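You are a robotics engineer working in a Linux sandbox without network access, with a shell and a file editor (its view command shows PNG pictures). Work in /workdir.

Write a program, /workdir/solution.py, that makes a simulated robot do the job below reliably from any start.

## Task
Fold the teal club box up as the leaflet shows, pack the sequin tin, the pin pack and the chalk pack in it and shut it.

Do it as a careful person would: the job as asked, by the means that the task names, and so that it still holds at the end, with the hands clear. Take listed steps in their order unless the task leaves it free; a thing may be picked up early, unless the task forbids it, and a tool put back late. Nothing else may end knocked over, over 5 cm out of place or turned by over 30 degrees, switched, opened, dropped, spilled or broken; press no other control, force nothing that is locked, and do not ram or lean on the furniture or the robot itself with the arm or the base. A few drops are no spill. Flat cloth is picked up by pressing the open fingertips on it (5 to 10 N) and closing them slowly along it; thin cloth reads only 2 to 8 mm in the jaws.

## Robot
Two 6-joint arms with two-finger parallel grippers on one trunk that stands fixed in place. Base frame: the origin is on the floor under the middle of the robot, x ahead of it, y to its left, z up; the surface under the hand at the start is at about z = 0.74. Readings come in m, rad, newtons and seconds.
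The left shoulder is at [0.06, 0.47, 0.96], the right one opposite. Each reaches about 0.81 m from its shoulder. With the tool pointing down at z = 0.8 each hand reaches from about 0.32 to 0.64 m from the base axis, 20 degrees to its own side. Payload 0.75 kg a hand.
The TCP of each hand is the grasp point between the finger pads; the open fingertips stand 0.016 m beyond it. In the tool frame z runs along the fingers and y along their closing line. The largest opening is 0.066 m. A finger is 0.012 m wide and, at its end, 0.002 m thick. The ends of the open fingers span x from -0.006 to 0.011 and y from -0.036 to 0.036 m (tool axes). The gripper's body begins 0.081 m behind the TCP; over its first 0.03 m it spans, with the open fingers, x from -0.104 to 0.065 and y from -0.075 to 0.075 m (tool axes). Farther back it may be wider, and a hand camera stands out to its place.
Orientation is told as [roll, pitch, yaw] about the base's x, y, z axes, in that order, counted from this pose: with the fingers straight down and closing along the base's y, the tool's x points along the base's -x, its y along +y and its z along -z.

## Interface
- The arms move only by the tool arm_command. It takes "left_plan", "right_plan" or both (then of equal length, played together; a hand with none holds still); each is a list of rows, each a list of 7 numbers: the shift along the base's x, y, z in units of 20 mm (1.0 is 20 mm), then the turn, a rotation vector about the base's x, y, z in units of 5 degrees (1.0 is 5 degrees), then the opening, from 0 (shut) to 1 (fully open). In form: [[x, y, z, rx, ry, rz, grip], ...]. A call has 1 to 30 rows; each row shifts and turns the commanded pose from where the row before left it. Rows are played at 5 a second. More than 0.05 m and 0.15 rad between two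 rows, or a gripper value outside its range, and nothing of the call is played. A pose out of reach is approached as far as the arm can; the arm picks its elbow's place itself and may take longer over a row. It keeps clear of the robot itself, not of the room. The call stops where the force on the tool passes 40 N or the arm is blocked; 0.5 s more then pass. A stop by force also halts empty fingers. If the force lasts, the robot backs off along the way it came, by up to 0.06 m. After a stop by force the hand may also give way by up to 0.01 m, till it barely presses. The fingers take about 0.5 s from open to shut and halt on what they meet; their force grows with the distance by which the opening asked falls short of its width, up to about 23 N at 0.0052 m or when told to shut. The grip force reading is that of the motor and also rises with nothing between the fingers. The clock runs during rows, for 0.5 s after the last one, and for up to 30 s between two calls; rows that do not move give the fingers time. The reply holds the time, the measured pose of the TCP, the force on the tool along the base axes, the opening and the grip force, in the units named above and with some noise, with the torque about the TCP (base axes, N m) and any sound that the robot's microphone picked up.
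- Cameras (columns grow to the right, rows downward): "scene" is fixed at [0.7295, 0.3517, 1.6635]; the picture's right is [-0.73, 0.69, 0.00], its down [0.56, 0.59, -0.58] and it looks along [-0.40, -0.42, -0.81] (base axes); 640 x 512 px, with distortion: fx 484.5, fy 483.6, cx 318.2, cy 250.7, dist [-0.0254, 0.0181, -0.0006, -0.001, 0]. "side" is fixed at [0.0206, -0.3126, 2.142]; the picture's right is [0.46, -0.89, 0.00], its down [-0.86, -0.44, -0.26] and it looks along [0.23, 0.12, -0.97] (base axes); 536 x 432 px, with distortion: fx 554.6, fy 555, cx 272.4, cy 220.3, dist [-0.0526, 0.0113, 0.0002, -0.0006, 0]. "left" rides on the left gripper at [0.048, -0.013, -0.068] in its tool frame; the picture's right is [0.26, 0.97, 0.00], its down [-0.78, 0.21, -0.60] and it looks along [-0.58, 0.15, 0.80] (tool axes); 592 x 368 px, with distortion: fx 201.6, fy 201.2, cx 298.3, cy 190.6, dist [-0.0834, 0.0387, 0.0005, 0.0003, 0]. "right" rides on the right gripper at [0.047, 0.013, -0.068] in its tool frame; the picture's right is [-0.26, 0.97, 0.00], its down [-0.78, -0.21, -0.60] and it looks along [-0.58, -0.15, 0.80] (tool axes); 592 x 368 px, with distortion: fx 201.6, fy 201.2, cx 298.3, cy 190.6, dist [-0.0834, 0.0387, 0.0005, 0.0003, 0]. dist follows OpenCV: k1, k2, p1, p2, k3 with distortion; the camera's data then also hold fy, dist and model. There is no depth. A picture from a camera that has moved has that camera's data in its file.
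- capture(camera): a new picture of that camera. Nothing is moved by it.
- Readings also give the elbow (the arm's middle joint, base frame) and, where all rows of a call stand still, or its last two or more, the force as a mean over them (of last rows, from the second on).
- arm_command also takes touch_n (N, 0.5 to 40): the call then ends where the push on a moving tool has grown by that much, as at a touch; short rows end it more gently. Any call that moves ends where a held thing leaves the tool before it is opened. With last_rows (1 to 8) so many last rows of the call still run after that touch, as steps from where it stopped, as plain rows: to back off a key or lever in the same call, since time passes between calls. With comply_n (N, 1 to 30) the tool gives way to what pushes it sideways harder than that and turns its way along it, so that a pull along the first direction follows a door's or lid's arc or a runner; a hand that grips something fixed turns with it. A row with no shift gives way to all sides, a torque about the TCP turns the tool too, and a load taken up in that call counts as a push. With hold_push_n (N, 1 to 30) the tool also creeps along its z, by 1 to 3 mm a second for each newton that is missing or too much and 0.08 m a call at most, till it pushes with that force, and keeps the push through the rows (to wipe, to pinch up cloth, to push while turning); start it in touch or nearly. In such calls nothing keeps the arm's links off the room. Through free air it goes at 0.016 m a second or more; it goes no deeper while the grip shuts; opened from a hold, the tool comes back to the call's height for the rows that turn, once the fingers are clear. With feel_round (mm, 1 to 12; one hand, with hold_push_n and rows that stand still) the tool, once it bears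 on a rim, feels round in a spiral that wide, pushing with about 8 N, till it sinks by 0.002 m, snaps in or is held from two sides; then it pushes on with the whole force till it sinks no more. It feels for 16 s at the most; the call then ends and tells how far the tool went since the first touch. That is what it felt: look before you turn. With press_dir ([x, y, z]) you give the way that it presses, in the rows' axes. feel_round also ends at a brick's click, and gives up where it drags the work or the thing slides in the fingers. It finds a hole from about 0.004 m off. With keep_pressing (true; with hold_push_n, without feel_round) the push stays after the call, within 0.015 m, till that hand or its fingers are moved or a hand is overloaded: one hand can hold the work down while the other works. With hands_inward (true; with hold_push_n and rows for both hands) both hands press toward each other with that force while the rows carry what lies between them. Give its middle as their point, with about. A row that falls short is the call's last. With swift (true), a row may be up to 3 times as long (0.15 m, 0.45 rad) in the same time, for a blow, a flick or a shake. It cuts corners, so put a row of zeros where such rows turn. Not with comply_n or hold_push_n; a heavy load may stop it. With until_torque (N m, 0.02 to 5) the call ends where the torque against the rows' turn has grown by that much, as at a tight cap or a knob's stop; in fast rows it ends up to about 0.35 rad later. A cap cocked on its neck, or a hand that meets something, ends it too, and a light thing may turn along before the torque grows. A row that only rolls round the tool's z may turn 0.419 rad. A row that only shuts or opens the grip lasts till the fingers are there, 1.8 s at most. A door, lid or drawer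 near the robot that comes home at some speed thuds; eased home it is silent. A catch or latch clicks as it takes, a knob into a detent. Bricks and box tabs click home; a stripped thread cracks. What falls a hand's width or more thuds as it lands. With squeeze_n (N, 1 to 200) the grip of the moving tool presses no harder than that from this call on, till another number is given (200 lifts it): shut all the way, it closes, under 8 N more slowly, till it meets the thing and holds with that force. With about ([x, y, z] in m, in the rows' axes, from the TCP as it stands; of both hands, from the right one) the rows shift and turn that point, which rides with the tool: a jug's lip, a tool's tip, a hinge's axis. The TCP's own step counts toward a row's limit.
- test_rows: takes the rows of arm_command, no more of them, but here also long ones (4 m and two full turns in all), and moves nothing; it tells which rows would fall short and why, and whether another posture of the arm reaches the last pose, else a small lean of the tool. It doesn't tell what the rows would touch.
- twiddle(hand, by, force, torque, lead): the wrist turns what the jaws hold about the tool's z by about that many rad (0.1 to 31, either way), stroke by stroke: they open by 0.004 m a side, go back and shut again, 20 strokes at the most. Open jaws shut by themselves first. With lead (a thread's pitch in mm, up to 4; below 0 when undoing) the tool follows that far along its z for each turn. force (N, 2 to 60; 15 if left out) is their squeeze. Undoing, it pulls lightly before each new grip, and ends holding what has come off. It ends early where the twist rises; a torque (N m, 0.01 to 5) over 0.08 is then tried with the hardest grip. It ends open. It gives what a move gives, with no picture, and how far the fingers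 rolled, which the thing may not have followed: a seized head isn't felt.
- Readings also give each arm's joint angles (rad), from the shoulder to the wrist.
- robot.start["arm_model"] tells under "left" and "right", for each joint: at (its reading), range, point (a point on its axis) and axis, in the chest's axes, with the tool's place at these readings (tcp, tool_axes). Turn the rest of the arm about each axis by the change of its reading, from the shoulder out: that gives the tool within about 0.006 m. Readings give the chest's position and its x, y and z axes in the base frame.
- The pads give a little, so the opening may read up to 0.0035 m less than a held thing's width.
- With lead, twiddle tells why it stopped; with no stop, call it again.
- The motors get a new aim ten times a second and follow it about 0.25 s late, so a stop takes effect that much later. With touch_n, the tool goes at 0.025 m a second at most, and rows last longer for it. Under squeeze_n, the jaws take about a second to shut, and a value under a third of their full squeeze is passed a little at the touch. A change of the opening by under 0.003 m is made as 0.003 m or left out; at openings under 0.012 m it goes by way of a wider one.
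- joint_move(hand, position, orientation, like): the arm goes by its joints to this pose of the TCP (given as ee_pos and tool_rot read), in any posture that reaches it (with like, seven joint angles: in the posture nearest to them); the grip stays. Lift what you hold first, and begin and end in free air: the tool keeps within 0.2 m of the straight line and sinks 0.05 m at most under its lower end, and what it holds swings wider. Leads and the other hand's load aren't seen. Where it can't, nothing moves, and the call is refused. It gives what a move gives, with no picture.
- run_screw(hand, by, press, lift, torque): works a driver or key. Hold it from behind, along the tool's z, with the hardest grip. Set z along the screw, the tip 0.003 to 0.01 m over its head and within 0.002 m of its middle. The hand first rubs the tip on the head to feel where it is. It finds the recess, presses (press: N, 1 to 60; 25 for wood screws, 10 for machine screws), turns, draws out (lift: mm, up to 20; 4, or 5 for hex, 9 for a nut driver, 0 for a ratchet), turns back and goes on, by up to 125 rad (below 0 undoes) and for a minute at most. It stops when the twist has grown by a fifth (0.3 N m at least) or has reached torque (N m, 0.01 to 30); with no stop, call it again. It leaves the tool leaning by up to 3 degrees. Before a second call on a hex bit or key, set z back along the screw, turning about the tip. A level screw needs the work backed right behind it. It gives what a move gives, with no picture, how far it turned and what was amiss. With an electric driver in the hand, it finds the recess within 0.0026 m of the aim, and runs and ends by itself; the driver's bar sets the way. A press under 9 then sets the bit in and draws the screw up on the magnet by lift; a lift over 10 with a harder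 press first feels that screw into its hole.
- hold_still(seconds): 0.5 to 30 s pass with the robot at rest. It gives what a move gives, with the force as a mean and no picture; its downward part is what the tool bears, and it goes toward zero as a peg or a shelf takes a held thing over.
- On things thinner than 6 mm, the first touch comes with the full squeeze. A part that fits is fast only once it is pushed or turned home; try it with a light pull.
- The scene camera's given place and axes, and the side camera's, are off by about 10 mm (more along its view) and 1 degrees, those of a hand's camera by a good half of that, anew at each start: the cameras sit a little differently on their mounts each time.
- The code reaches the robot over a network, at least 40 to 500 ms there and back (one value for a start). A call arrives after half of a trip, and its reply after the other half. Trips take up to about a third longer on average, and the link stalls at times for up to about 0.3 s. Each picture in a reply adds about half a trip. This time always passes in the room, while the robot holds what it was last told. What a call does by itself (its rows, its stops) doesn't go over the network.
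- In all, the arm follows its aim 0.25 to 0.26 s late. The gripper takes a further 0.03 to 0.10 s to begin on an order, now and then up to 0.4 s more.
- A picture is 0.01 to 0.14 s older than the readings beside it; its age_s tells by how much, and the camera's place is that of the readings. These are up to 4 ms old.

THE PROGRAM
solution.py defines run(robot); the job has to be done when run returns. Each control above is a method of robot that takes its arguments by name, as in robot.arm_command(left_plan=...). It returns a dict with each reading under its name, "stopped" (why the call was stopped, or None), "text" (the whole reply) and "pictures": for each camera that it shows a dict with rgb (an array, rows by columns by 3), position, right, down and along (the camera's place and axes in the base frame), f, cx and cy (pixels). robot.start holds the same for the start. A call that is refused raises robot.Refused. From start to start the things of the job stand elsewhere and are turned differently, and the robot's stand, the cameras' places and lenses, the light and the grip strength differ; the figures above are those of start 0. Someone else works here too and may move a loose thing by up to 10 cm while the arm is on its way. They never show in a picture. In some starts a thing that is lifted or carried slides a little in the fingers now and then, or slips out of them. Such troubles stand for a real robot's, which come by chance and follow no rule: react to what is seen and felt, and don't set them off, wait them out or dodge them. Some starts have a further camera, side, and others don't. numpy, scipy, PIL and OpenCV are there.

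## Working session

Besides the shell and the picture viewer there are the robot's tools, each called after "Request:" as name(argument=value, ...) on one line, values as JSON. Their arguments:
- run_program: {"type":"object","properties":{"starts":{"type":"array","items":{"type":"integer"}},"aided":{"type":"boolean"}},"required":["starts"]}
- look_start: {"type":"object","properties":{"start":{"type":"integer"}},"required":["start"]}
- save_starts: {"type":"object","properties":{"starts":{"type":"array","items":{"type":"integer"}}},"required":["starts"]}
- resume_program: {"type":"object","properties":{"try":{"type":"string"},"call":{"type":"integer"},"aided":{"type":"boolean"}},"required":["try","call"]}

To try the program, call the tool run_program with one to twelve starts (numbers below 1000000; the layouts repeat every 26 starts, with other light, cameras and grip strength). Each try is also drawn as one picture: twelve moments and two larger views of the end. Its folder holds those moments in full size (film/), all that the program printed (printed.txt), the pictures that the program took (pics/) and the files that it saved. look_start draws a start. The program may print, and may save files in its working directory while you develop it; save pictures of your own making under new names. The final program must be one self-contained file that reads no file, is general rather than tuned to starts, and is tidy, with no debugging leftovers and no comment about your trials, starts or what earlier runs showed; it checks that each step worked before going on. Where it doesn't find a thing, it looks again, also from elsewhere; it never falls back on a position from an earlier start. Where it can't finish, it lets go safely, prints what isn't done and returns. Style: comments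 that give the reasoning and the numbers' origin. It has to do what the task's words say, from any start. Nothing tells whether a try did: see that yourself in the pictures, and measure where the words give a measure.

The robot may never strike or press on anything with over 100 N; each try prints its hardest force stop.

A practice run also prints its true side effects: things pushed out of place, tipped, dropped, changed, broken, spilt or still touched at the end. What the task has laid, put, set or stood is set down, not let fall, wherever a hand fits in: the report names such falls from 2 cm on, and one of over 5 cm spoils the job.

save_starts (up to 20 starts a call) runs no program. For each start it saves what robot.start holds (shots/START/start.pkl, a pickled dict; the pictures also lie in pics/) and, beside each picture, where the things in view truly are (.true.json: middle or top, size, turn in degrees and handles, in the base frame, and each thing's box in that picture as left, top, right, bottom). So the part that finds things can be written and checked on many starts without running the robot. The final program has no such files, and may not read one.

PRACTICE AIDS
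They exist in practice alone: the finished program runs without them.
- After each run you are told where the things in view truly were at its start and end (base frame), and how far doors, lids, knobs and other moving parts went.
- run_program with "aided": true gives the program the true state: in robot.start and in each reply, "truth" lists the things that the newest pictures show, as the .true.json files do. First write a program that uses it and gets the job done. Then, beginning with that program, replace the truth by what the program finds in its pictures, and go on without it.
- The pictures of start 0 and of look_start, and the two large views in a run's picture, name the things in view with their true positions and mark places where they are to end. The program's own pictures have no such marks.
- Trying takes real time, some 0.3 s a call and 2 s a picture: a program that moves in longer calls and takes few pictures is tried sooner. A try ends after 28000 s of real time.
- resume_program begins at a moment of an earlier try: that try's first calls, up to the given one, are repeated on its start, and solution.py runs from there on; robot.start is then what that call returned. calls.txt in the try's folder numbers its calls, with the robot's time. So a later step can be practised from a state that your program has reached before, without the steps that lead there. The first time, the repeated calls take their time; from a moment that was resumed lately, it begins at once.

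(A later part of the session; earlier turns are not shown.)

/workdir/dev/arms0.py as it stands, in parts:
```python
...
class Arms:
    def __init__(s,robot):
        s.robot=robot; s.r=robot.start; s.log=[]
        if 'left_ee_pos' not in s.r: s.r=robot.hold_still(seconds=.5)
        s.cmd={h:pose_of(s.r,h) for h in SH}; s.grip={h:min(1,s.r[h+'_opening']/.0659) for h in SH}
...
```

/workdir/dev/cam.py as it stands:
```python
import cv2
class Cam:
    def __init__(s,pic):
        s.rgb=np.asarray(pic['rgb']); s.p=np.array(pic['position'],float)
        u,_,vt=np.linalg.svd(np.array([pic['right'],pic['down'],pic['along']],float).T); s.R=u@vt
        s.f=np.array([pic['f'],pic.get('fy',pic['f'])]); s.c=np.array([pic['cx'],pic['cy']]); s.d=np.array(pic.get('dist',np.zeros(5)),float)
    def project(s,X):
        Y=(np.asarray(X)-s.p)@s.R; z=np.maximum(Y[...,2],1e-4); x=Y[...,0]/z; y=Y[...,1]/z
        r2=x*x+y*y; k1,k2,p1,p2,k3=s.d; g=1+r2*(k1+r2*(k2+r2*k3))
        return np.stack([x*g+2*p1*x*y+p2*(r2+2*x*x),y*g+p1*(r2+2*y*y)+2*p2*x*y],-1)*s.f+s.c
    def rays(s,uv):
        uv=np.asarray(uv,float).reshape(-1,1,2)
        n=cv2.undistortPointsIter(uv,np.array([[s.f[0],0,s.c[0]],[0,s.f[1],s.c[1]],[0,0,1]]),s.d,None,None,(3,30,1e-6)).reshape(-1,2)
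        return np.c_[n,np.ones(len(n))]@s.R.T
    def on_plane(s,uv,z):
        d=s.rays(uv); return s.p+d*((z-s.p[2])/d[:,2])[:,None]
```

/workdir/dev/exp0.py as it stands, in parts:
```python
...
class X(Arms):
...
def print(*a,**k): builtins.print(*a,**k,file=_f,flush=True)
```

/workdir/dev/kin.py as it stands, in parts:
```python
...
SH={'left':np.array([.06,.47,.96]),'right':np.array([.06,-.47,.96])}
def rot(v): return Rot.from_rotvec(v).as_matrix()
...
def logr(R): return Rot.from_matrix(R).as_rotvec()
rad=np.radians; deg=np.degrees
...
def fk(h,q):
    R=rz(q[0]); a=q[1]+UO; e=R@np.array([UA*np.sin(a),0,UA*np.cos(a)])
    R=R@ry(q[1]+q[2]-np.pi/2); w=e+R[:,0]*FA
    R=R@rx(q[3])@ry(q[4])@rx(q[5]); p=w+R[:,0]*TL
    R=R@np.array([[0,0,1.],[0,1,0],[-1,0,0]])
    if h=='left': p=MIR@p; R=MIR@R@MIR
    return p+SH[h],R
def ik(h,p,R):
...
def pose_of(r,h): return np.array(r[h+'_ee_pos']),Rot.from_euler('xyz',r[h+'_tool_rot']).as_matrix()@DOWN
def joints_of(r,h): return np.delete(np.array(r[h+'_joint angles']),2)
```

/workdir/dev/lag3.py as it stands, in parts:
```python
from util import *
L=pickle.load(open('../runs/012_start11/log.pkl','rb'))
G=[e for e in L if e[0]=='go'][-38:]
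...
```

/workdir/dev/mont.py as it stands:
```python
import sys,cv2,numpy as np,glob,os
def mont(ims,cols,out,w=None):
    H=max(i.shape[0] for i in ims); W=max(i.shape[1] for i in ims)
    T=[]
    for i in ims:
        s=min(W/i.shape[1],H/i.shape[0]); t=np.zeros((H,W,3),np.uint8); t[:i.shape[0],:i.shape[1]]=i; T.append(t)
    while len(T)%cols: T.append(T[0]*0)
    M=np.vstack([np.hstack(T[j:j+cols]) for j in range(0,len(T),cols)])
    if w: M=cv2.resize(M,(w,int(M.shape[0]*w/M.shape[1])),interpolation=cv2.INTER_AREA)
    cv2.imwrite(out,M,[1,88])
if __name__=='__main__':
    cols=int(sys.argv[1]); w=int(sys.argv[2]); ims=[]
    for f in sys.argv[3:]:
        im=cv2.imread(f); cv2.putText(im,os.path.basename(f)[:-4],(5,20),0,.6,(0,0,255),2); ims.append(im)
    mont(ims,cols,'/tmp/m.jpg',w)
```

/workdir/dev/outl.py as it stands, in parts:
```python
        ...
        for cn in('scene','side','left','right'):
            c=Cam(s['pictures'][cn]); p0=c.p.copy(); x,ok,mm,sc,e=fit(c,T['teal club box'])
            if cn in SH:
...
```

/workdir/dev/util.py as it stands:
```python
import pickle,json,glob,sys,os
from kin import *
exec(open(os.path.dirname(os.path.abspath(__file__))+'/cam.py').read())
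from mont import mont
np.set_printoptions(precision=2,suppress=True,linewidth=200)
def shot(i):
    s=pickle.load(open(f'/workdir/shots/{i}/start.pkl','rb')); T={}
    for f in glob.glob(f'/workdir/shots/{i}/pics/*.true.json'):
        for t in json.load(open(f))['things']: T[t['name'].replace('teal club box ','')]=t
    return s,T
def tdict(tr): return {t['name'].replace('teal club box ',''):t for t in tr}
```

View /tmp/m.jpg

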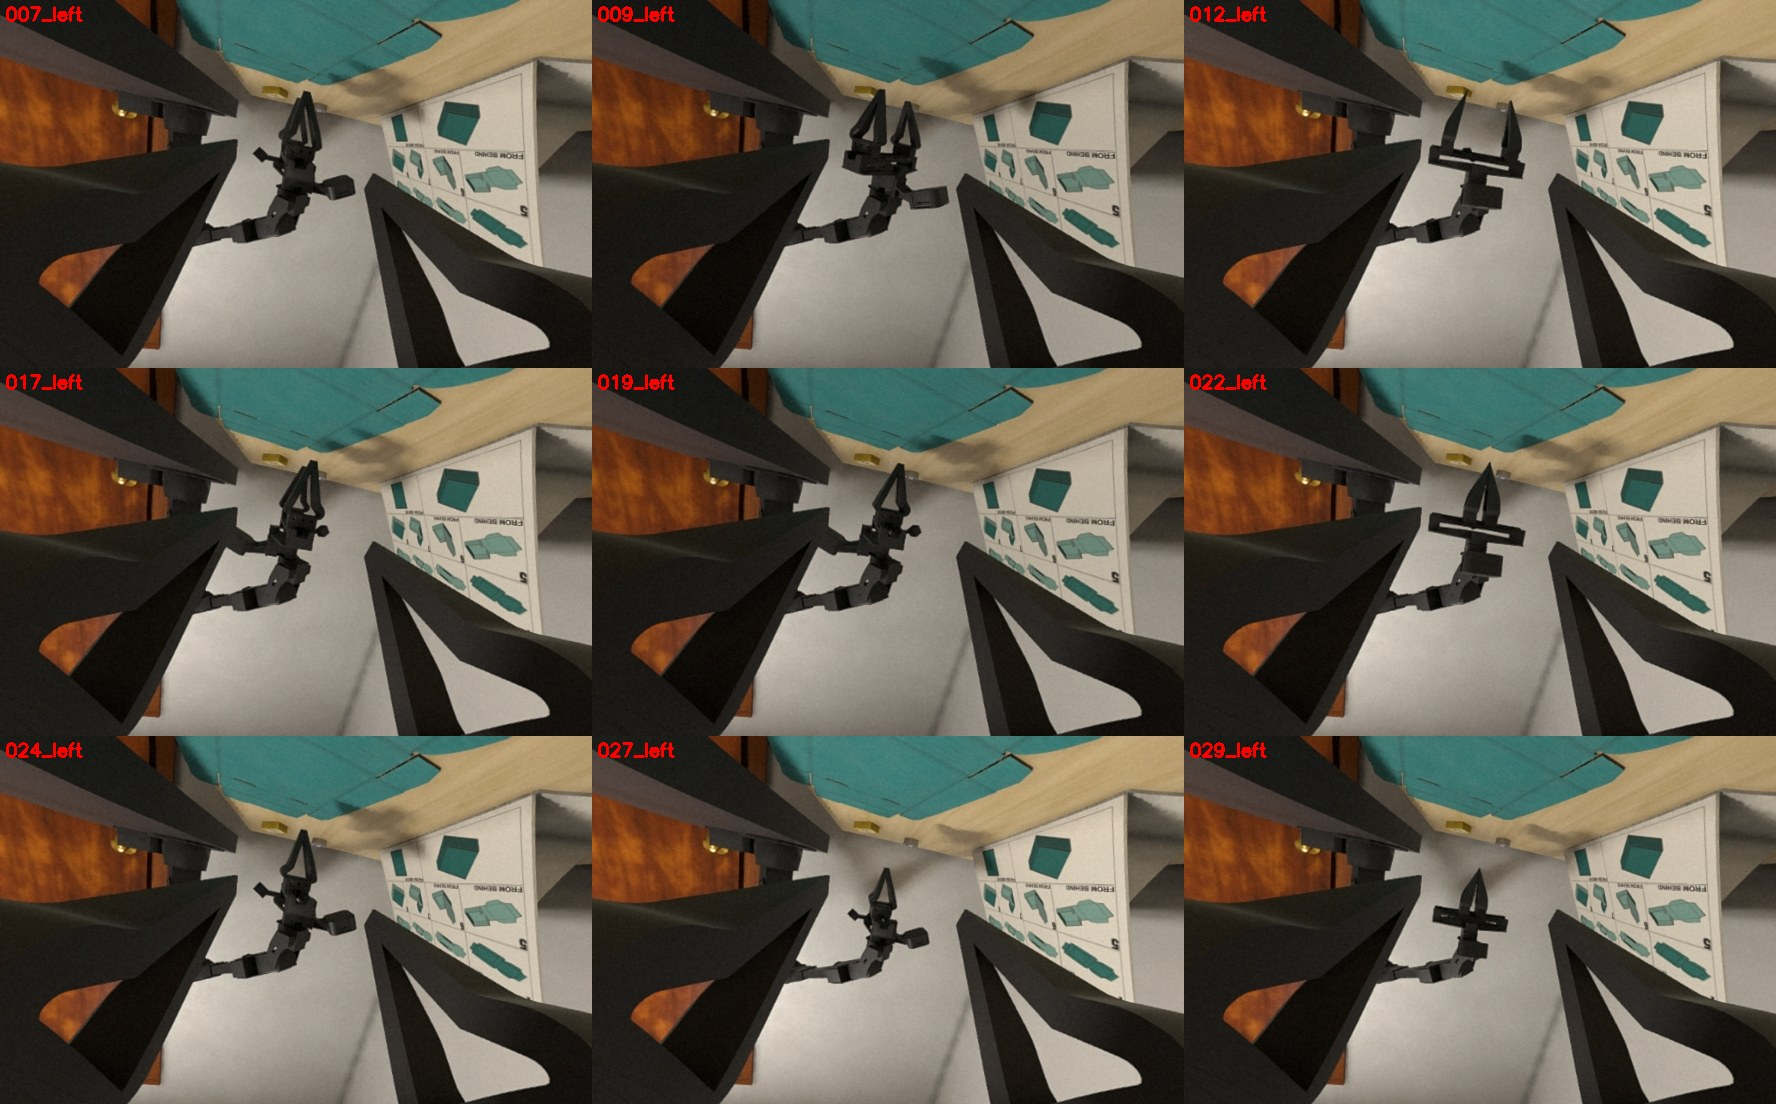

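```bash
cd /workdir/dev; cat > grip1.py <<'EOF'
from util import *
L=pickle.load(open('../runs/012_start11/log.pkl','rb'))
C=[e for e in L if e[0]=='cap' and e[1]=='left']
dq={'left':rad([.9,.3,-.2,-1,-1.5,-2.8]),'right':rad([-.5,-.3,.2,2.9,-2.6,2.4])}
ims=[]
for k,ax in((0,0),(2,1),(6,1),(7,0)):
    e=C[k]; c=Cam(e[2]); p,R=pose_of(e[4],'left'); mp=R.T@(c.p-p); mR=R.T@c.R
    p,R=fk('left',ik('left',p,R)+dq['left']); c.p=p+R@(mp+[.0023,-.0024,0]); c.R=R@rot(rad([.4,-.7,.4]))@mR
    p,R=fk('right',ik('right',*pose_of(e[4],'right'))+dq['right'])
    u,z=np.meshgrid(np.arange(-120,100,.5),np.arange(-260,40,.5)); X=np.zeros(u.shape+(3,)); X[...,ax]=u; X[...,2]=z
    uv=c.project(p+X@R.T/1000).astype(np.float32); im=cv2.remap(c.rgb[...,::-1],uv[...,0],uv[...,1],cv2.INTER_CUBIC)
    im=(255*(im/255.)**.55).astype(np.uint8).copy()
    for g in range(-120,100,20): cv2.line(im,(2*(g+120),0),(2*(g+120),600),(0,0,255) if g==0 else (255,160,0),1); cv2.putText(im,str(g),(2*(g+120),595),0,.35,(0,0,0))
    for g in range(-260,40,20): cv2.line(im,(0,2*(g+260)),(440,2*(g+260)),(0,0,255) if g==0 else (255,160,0),1); cv2.putText(im,str(g),(0,2*(g+260)),0,.35,(0,0,0))
    ims.append(im)
cv2.imwrite('/tmp/m.jpg',np.hstack(ims))
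G=[e for e in L if e[0]=='go'][-8:]
for e in G: print(deg(joints_of(e[2],'left')),deg(ik('left',*pose_of(e[2],'left'))),(fk('left',joints_of(e[2],'left'))[0]-e[2]['left_ee_pos'])*1000)
for e in C: c=Cam(e[2]); print(c.p*1000,deg(logr(c.R@Cam(C[0][2]).R.T)),deg(joints_of(e[4],'left')),deg(e[4]['left_tool_rot']))
print({k:v for k,v in C[0][2].items() if k!='rgb'})
EOF
python3 grip1.py
```

```text
[43.6  23.38 96.89 -0.17 51.39  3.72] [43.58 23.24 97.14 -0.17 51.19  3.72] [ 0.32 -0.51  0.09]
[44.12 23.61 96.77 -0.17 51.62  4.18] [44.09 23.5  96.86 -0.24 51.55  4.32] [-0.21 -0.38 -0.4 ]
[44.12 23.89 96.37  0.52 52.02  4.3 ] [44.08 23.8  96.57  0.58 51.95  4.32] [ 0.49 -0.63  0.21]
[44.4  24.12 96.31  0.57 52.2   4.58] [44.41 24.06 96.37  0.56 52.11  4.61] [-0.    0.06 -0.23]
[44.81 24.41 96.03  0.57 52.43  5.1 ] [44.86 24.35 96.08  0.49 52.29  5.21] [-0.06  0.34 -0.32]
[44.92 24.52 95.91  0.57 52.43  5.1 ] [44.88 24.37 95.99  0.49 52.35  5.23] [-0.46 -0.36 -0.88]
[44.92 24.52 95.8   0.57 52.43  5.1 ] [44.9  24.38 96.02  0.48 52.25  5.26] [ 0.03 -0.65 -0.11]
[44.92 24.52 95.8   0.57 52.43  5.1 ] [44.91 24.42 95.96  0.47 52.28  5.27] [-0.07 -0.45 -0.11]
[383.9 201.6 879.3] [0. 0. 0.] [  25.61   26.41  114.31   94.82   58.61 -135.79] [ -4.47 -69.04 -86.29]
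[383.9 201.8 879.5] [-0.01 -0.03  0.03] [  25.61   26.41  114.31   94.88   58.61 -135.79] [ -4.47 -69.16 -86.4 ]
[383.9 201.9 879.7] [-0.01 -0.05  0.06] [  25.5    26.3   114.42   94.88   58.61 -135.79] [ -4.41 -69.16 -86.4 ]
[384.  202.1 879.8] [-0.01 -0.09  0.07] [  25.5    26.3   114.42   94.88   58.61 -135.91] [ -4.3  -69.1  -86.46]
[384.  202.1 880.1] [-0.02 -0.13  0.09] [  25.5    26.18  114.42   94.88   58.61 -135.91] [ -4.18 -69.1  -86.46]
[384.  202.2 880.2] [-0.03 -0.15  0.1 ] [  25.5    26.18  114.42   94.88   58.61 -135.91] [ -4.18 -69.1  -86.57]
[384.3 202.5 880.7] [-0.05 -0.19  0.14] [  25.5    26.18  114.42   94.88   58.61 -135.91] [ -4.01 -69.1  -86.69]
[384.4 202.6 881. ] [-0.07 -0.23  0.16] [  25.5    26.13  114.42   94.88   58.61 -135.91] [ -3.9 -69.1 -86.8]
[384.5 202.6 881.1] [-0.07 -0.25  0.17] [  25.5    26.13  114.42   94.88   58.61 -135.91] [ -3.9 -69.1 -86.8]
[384.5 202.5 881.1] [-0.08 -0.29  0.18] [  25.5    26.13  114.48   94.88   58.61 -135.91] [ -3.78 -69.1  -86.86]
{'position': array([0.38, 0.2 , 0.88]), 'right': array([ 0.96,  0.08, -0.27]), 'down': array([0.24, 0.28, 0.93]), 'along': array([ 0.15, -0.96,  0.25]), 'f': 201.6, 'cx': 298.3, 'cy': 190.6, 'fy': 201.2, 'dist': array([-0.08,  0.04,  0.  ,  0.  ,  0.  ]), 'model': 'radial', 'age_s': 0.05}
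```

View /tmp/m.jpg

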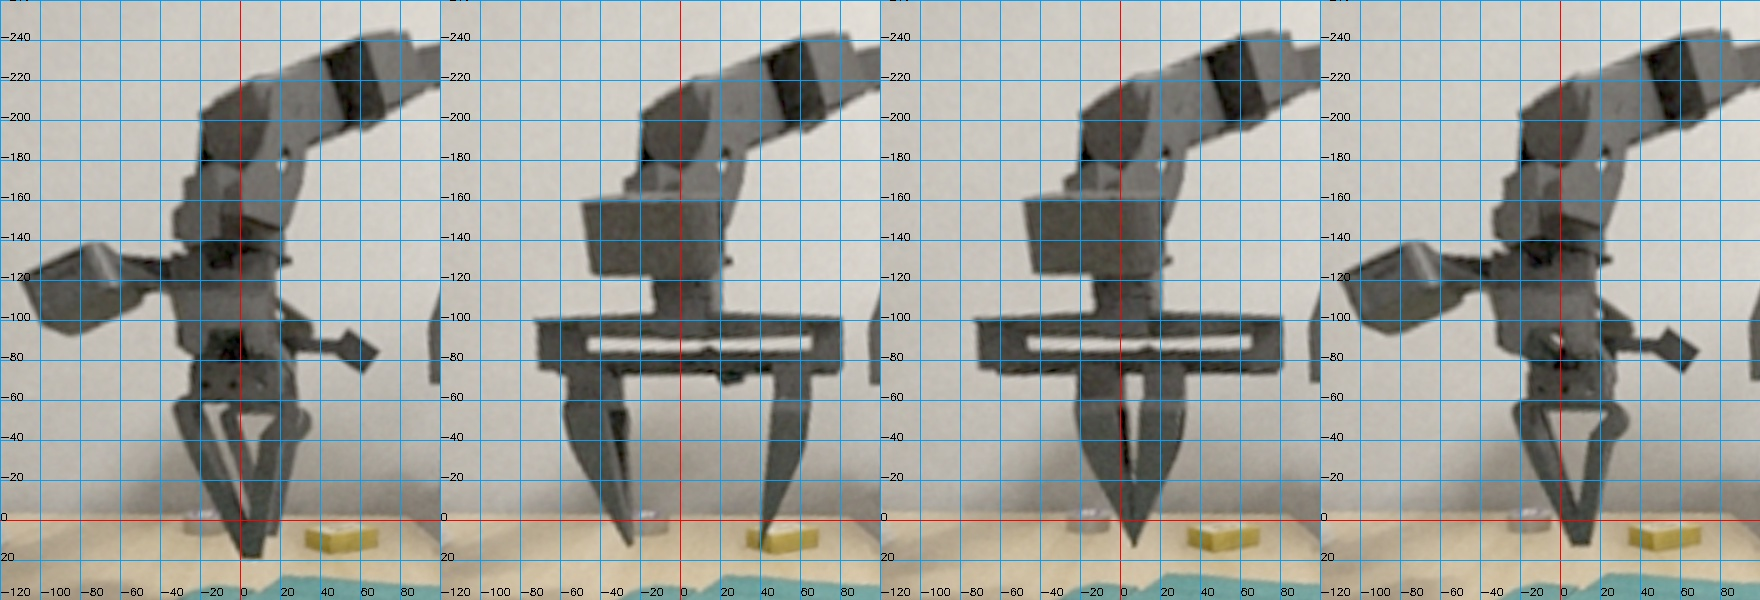

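```bash
cd /workdir/dev
cat > k1.py <<'EOF'
from util import *
def jac(h,q):
    p,R=fk(h,q); J=np.zeros((6,6))
    for i in range(6):
        p1,R1=fk(h,q+np.eye(6)[i]*1e-6); J[:,i]=np.r_[p1-p,logr(R1@R.T)]/1e-6
    return J
for f in sorted(glob.glob('../runs/0*_start24/log.pkl')):
    L=pickle.load(open(f,'rb')); G=[e for e in L if e[0]=='go']; print(f,len(G))
    for h in SH:
      for e in G:
        W=np.r_[e[2][h+'_force'],e[2][h+'_torque']]
        if np.linalg.norm(W[:3])<9 or e[2]['stopped']: continue
        qc=ik(h,*e[1][h]); q=ik(h,*pose_of(e[2],h))
        if qc is None or q is None or q[4]<.25: continue
        print(h,deg(q).round(),'lag',deg(q-qc).round(1),'tau',jac(h,q).T@W,W[:3])
EOF
python3 k1.py | awk 'NR%3==0' | head -50
```

```text
left [ 32.  30. 113.  29.  33. -77.] lag [-1.  -0.7  0.7 -0.5  0.4  0. ] tau [-0.9  -1.51  1.43 -0.35  0.99  0.03] [-4.   6.   7.1]
right [55. 42. 89. -5. 29.  7.] lag [-0.5 -1.8  1.3  1.3 -0.1 -1.6] tau [-0.39 -5.79 -1.25 -0.08  0.52  0.01] [-3.4 -5.8 13.5]
right [55. 43. 88. -5. 27.  7.] lag [-0.6 -3.5  0.9  1.6 -0.1 -2.1] tau [  0.11 -11.83  -2.93  -0.02   0.65   0.01] [ -7.7 -10.2  26.7]
left [ 34.  31. 109.  28.  34. -74.] lag [-0.9 -0.7  0.7 -0.5  0.5 -0.1] tau [-1.09 -1.19  1.95 -0.5   1.16 -0.  ] [-4.5  7.4  6.6]
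right [54. 41. 91. -5. 26.  7.] lag [-0.1 -2.  -0.9  0.4  0.7 -0.5] tau [-0.03 -8.5  -3.4  -0.05 -0.29  0.02] [-2.5 -3.4 17.8]
right [54. 41. 91. -6. 26.  7.] lag [-0.  -1.9 -0.9  0.   0.7 -0.2] tau [-0.03 -8.84 -3.84 -0.1  -0.53 -0.01] [-2.  -2.8 18. ]
right [54. 41. 91. -5. 26.  7.] lag [-0.1 -2.  -0.9  0.3  0.7 -0.5] tau [-0.25 -8.24 -3.66 -0.18 -0.52 -0.05] [-1.3 -2.6 16.7]
right [54. 41. 91. -5. 26.  7.] lag [-0.1 -2.  -0.8  0.2  0.5 -0.4] tau [-0.01 -8.03 -3.55 -0.06 -0.51  0.01] [-1.7 -2.3 16.3]
right [54. 41. 92. -5. 26.  7.] lag [-0.  -2.  -0.7  0.2  0.3 -0.4] tau [-0.39 -7.67 -3.73 -0.17 -0.68 -0.03] [-0.3 -1.7 15.1]
right [54. 41. 92. -6. 26.  7.] lag [-0.  -2.  -0.7  0.   0.3 -0.2] tau [-0.24 -8.17 -4.07 -0.15 -0.81 -0.03] [-0.4 -1.4 15.9]
right [54. 41. 92. -6. 26.  7.] lag [-0.  -2.  -0.7  0.   0.3 -0.2] tau [ 0.2  -7.62 -4.1  -0.09 -0.96 -0.04] [-0.4  0.  14.4]
left [ 27.  30. 119.  76.  33. -33.] lag [-1.  -0.5  0.6 -0.3  0.4 -0.2] tau [-0.78 -1.76  1.14 -0.32  0.43  0.07] [-3.9  5.8  7.4]
left [ 29.  30. 118.  75.  32. -30.] lag [-2.1 -0.8  0.8 -1.   0.2  0.4] tau [-2.39 -2.45  2.59 -0.81  0.3   0.12] [-6.1 12.8 11.9]
left [ 29.  30. 117.  71.  31. -25.] lag [-2.6  1.3  0.7 -1.1 -0.4 -0.2] tau [-2.91  1.7   2.21 -0.95 -1.08 -0.13] [ 0.4  8.9 -2. ]
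left [ 29.  29. 117.  68.  32. -21.] lag [-3.1  1.4  1.  -1.4 -0.3 -0.2] tau [-2.8   2.    3.71 -1.24 -0.58 -0.04] [-2.9 11.3 -0.9]
right [54. 40. 94. -4. 24.  6.] lag [-0.  -2.  -0.7  0.2  0.5 -0.2] tau [-0.52 -7.75 -3.36 -0.13 -0.49 -0.  ] [-1. -3. 16.]
right [54. 40. 94. -5. 24.  6.] lag [ 0.  -2.  -0.7 -0.   0.3 -0.1] tau [-0.61 -7.76 -3.82 -0.18 -0.75 -0.02] [ 0.1 -1.8 15.4]
right [54. 40. 94. -5. 24.  6.] lag [-0.  -2.1 -0.6 -0.   0.3 -0.1] tau [-0.23 -8.74 -3.87 -0.08 -0.64  0.02] [-1.6 -2.8 17.9]
right [54. 40. 94. -5. 24.  6.] lag [-0.  -2.1 -0.6 -0.   0.3 -0.2] tau [-0.23 -8.59 -3.59 -0.14 -0.5  -0.05] [-1.9 -3.4 17.9]
right [54. 40. 94. -5. 24.  6.] lag [-0.1 -2.1 -0.5 -0.1  0.3 -0. ] tau [-0.03 -8.23 -3.41 -0.09 -0.46 -0.03] [-2.2 -3.1 17.2]
right [54. 40. 94. -5. 24.  6.] lag [-0.1 -2.2 -0.6 -0.   0.3 -0.1] tau [-0.06 -7.39 -3.24 -0.1  -0.51 -0.02] [-1.6 -2.3 15.2]
right [54. 40. 94. -5. 24.  6.] lag [-0.1 -2.2 -0.4 -0.1  0.1 -0. ] tau [-0.27 -7.5  -3.7  -0.11 -0.74 -0.01] [-0.4 -1.4 14.9]
left [ 25.  32. 120.  90.  39. -49.] lag [-1.9 -0.5  0.9 -0.3 -0.3 -0.4] tau [-1.95 -0.67  1.59 -0.53 -0.35  0.02] [-2.6  8.3  4.6]
right [ 51.  36. 101.  -3.  22.   2.] lag [ 0.1 -1.9 -0.5 -0.1  0.7  0.2] tau [-0.21 -7.82 -2.78 -0.09 -0.18 -0.03] [-2.7 -4.  17.9]
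right [ 51.  36. 101.  -3.  21.   2.] lag [ 0.1 -1.9 -0.4 -0.   0.3  0. ] tau [ 0.35 -6.77 -2.81  0.01 -0.45 -0.02] [-2.4 -1.9 14.8]
right [ 51.  36. 101.  -3.  21.   2.] lag [ 0.1 -1.9 -0.4 -0.   0.3 -0. ] tau [-0.26 -6.67 -3.15 -0.06 -0.63 -0.01] [-0.6 -1.6 14.1]
right [ 51.  36. 101.  -3.  21.   2.] lag [-0.1 -1.9 -0.3 -0.1  0.3  0.1] tau [ 0.22 -6.68 -2.47 -0.01 -0.25 -0.01] [-2.8 -2.7 15.1]
right [ 51.  36. 101.  -3.  21.   2.] lag [-0.3 -1.9 -0.3 -0.1  0.3  0. ] tau [-0.27 -6.44 -1.64 -0.08  0.18 -0.03] [-3.5 -5.1 15.6]
right [ 51.  36. 101.  -3.  21.   2.] lag [-0.3 -1.9 -0.4 -0.1  0.4  0. ] tau [-0.31 -6.29 -2.46 -0.07 -0.27 -0.01] [-1.5 -2.8 14.1]
right [ 51.  36. 101.  -3.  21.   2.] lag [-0.2 -1.9 -0.4 -0.3  0.3  0.2] tau [-0.38 -6.75 -2.44 -0.05 -0.22  0.02] [-2.1 -3.6 15.3]
right [ 51.  36. 101.  -3.  21.   2.] lag [-0.2 -1.8 -0.4 -0.3  0.3  0.3] tau [-0.15 -7.13 -3.3  -0.04 -0.61  0.01] [-1.  -1.6 15.2]
right [ 51.  36. 101.  -3.  21.   2.] lag [-0.2 -1.9 -0.3 -0.4  0.2  0.3] tau [-0.11 -6.56 -2.55 -0.08 -0.33 -0.03] [-2.  -2.8 14.6]
left [ 23.  32. 120.  88.  39. -47.] lag [-3.4  0.8  1.2 -0.6 -0.3 -0.6] tau [-4.14  0.17  2.97 -1.03 -0.87 -0.16] [-3.2 15.9  3.6]
right [54. 38. 99. -9. 16.  9.] lag [ 0.  -1.7 -0.6  0.1  0.4 -0.3] tau [-0.1  -6.39 -2.5  -0.1  -0.43 -0.04] [-1.9 -2.9 13.8]
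right [54. 38. 99. -9. 16.  9.] lag [ 0.  -1.7 -0.5  0.1  0.1 -0.4] tau [ 0.03 -7.34 -2.67 -0.09 -0.46 -0.04] [-2.9 -3.8 16. ]
right [54. 38. 99. -9. 16.  9.] lag [-0.  -1.7 -0.5  0.1  0.2 -0.5] tau [ 0.04 -5.61 -2.6  -0.04 -0.67  0.01] [-1.2 -1.4 11.4]
right [53. 38. 99. -9. 16.  9.] lag [-0.6 -1.9 -0.3  0.1  0.5 -0.5] tau [-1.55 -7.24 -1.78 -0.24  0.1  -0.03] [-2.3 -7.8 17. ]
right [ 52.  38. 100.  -9.  16.   9.] lag [-1.1 -2.  -0.1 -0.5  0.4  0. ] tau [-1.74 -6.82 -2.33 -0.28 -0.19 -0.03] [-0.4 -5.8 15.2]
right [52. 38. 99. -9. 16.  9.] lag [-1.3 -1.9 -0.2 -0.1  0.4 -0.5] tau [-1.22 -6.58 -2.13 -0.18 -0.17  0.  ] [-1.4 -5.4 14.8]
right [52. 38. 99. -9. 16.  9.] lag [-1.3 -1.9 -0.3  0.   0.4 -0.5] tau [-1.67 -6.28 -2.72 -0.28 -0.52 -0.04] [ 0.9 -4.  13.1]
right [52. 38. 99. -9. 16.  9.] lag [-1.2 -1.8 -0.3 -0.1  0.3 -0.2] tau [-0.96 -6.42 -2.43 -0.21 -0.37 -0.05] [-0.9 -4.1 13.9]
```

```bash
cd /workdir/dev; cat > lay.py <<'EOF'
from util import *
ims=[]
for i in range(26):
    s,T=shot(i); b=T['teal club box']
    print(i,b['centre'][:2],b['yaw'],[(n[:3],T[n]['centre'][:2],T[n]['yaw']) for n in('sequin tin','pin pack','chalk pack') if n in T])
    c=Cam(s['pictures']['side']); y,x=np.meshgrid(np.arange(.55,-.75,-.004),np.arange(.85,.1,-.004))
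    uv=c.project(np.stack([x,y,0*x+.74],-1)).astype(np.float32); im=cv2.remap(c.rgb[...,::-1],uv[...,0],uv[...,1],cv2.INTER_LINEAR).copy()
    for g in(.25,.55): cv2.line(im,(0,int((.85-g)/.004)),(400,int((.85-g)/.004)),(0,0,255),1)
    cv2.putText(im,str(i),(3,18),0,.6,(0,0,255),2); ims.append(im)
ims+=[0*im]*4
cv2.imwrite('/tmp/m.jpg',np.vstack([np.hstack(ims[k:k+5]) for k in range(0,30,5)]))
EOF
python3 lay.py
```

```text
0 [0.395, -0.118] -145.0 [('seq', [0.389, -0.507], 45.0), ('pin', [0.337, -0.359], 28.0), ('cha', [0.395, 0.308], -115.0)]
1 [0.538, -0.198] 9.0 [('seq', [0.42, -0.394], -15.0), ('pin', [0.389, -0.505], 89.0), ('cha', [0.458, 0.257], -173.0)]
2 [0.521, -0.175] 12.0 [('seq', [0.54, -0.447], 60.0), ('pin', [0.406, -0.414], 133.0), ('cha', [0.5, 0.233], -128.0)]
3 [0.417, -0.182] 0.0 [('seq', [0.318, -0.48], -141.0), ('pin', [0.408, -0.44], 154.0), ('cha', [0.496, 0.279], -112.0)]
4 [0.447, -0.112] 143.0 [('seq', [0.52, -0.375], -26.0), ('pin', [0.369, -0.485], 110.0), ('cha', [0.461, 0.226], -76.0)]
5 [0.478, -0.164] 26.0 [('seq', [0.373, -0.367], 102.0), ('pin', [0.564, -0.432], -138.0), ('cha', [0.56, 0.28], -95.0)]
6 [0.354, -0.23] 9.0 [('seq', [0.244, -0.599], -111.0), ('pin', [0.48, -0.476], -53.0), ('cha', [0.343, 0.277], -100.0)]
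7 [0.445, -0.173] 13.0 [('seq', [0.478, -0.425], -114.0), ('pin', [0.299, -0.409], -139.0), ('cha', [0.424, 0.233], 143.0)]
8 [0.466, -0.147] -7.0 [('seq', [0.49, -0.496], -100.0), ('pin', [0.622, -0.356], -166.0), ('cha', [0.445, 0.272], -140.0)]
9 [0.43, -0.153] 31.0 [('seq', [0.602, -0.491], 77.0), ('pin', [0.386, -0.476], -101.0), ('cha', [0.604, 0.278], -52.0)]
10 [0.433, -0.138] 27.0 [('seq', [0.537, -0.448], -21.0), ('pin', [0.362, -0.539], 160.0), ('cha', [0.32, 0.252], 148.0)]
11 [0.353, -0.105] -17.0 [('seq', [0.466, -0.497], 90.0), ('pin', [0.321, -0.419], 35.0), ('cha', [0.334, 0.286], 1.0)]
12 [0.361, -0.132] 23.0 [('seq', [0.287, -0.431], 0.0), ('pin', [0.585, -0.394], 94.0), ('cha', [0.422, 0.32], -76.0)]
13 [0.409, -0.166] -15.0 [('seq', [0.433, -0.484], 124.0), ('pin', [0.588, -0.447], 36.0), ('cha', [0.288, 0.23], 117.0)]
14 [0.382, -0.096] 35.0 [('seq', [0.339, -0.393], -114.0), ('pin', [0.393, -0.5], -18.0), ('cha', [0.284, 0.257], -58.0)]
15 [0.43, -0.201] 51.0 [('seq', [0.306, -0.406], 41.0), ('pin', [0.401, -0.48], 50.0), ('cha', [0.474, 0.245], 72.0)]
16 [0.437, -0.162] -4.0 [('seq', [0.456, -0.418], 27.0), ('pin', [0.636, -0.31], -154.0), ('cha', [0.588, 0.22], -140.0)]
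17 [0.478, -0.173] 28.0 [('seq', [0.408, -0.541], 129.0), ('pin', [0.579, -0.518], -174.0), ('cha', [0.451, 0.25], -149.0)]
18 [0.384, -0.129] -34.0 [('seq', [0.358, -0.469], 83.0), ('pin', [0.577, -0.511], 0.0), ('cha', [0.432, 0.224], 64.0)]
19 [0.452, -0.049] -152.0 [('seq', [0.41, -0.432], 52.0), ('pin', [0.37, -0.29], -133.0), ('cha', [0.614, 0.241], 87.0)]
20 [0.484, -0.12] 14.0 [('seq', [0.405, -0.396], 79.0), ('pin', [0.462, -0.481], -162.0), ('cha', [0.511, 0.246], -18.0)]
21 [0.516, -0.18] 12.0 [('seq', [0.595, -0.446], -40.0), ('pin', [0.384, -0.461], 176.0), ('cha', [0.522, 0.271], -13.0)]
22 [0.42, -0.209] -10.0 [('seq', [0.451, -0.476], -163.0), ('pin', [0.539, -0.426], 174.0), ('cha', [0.355, 0.224], 108.0)]
23 [0.392, -0.147] -6.0 [('seq', [0.557, -0.383], -59.0), ('pin', [0.311, -0.419], -86.0), ('cha', [0.303, 0.243], -34.0)]
24 [0.4, 0.003] 179.0 [('seq', [0.29, -0.387], 41.0), ('pin', [0.387, -0.433], 92.0), ('cha', [0.501, 0.252], 50.0)]
25 [0.446, -0.133] -8.0 [('seq', [0.51, -0.388], 45.0), ('pin', [0.412, -0.476], 164.0), ('cha', [0.398, 0.255], 94.0)]
```

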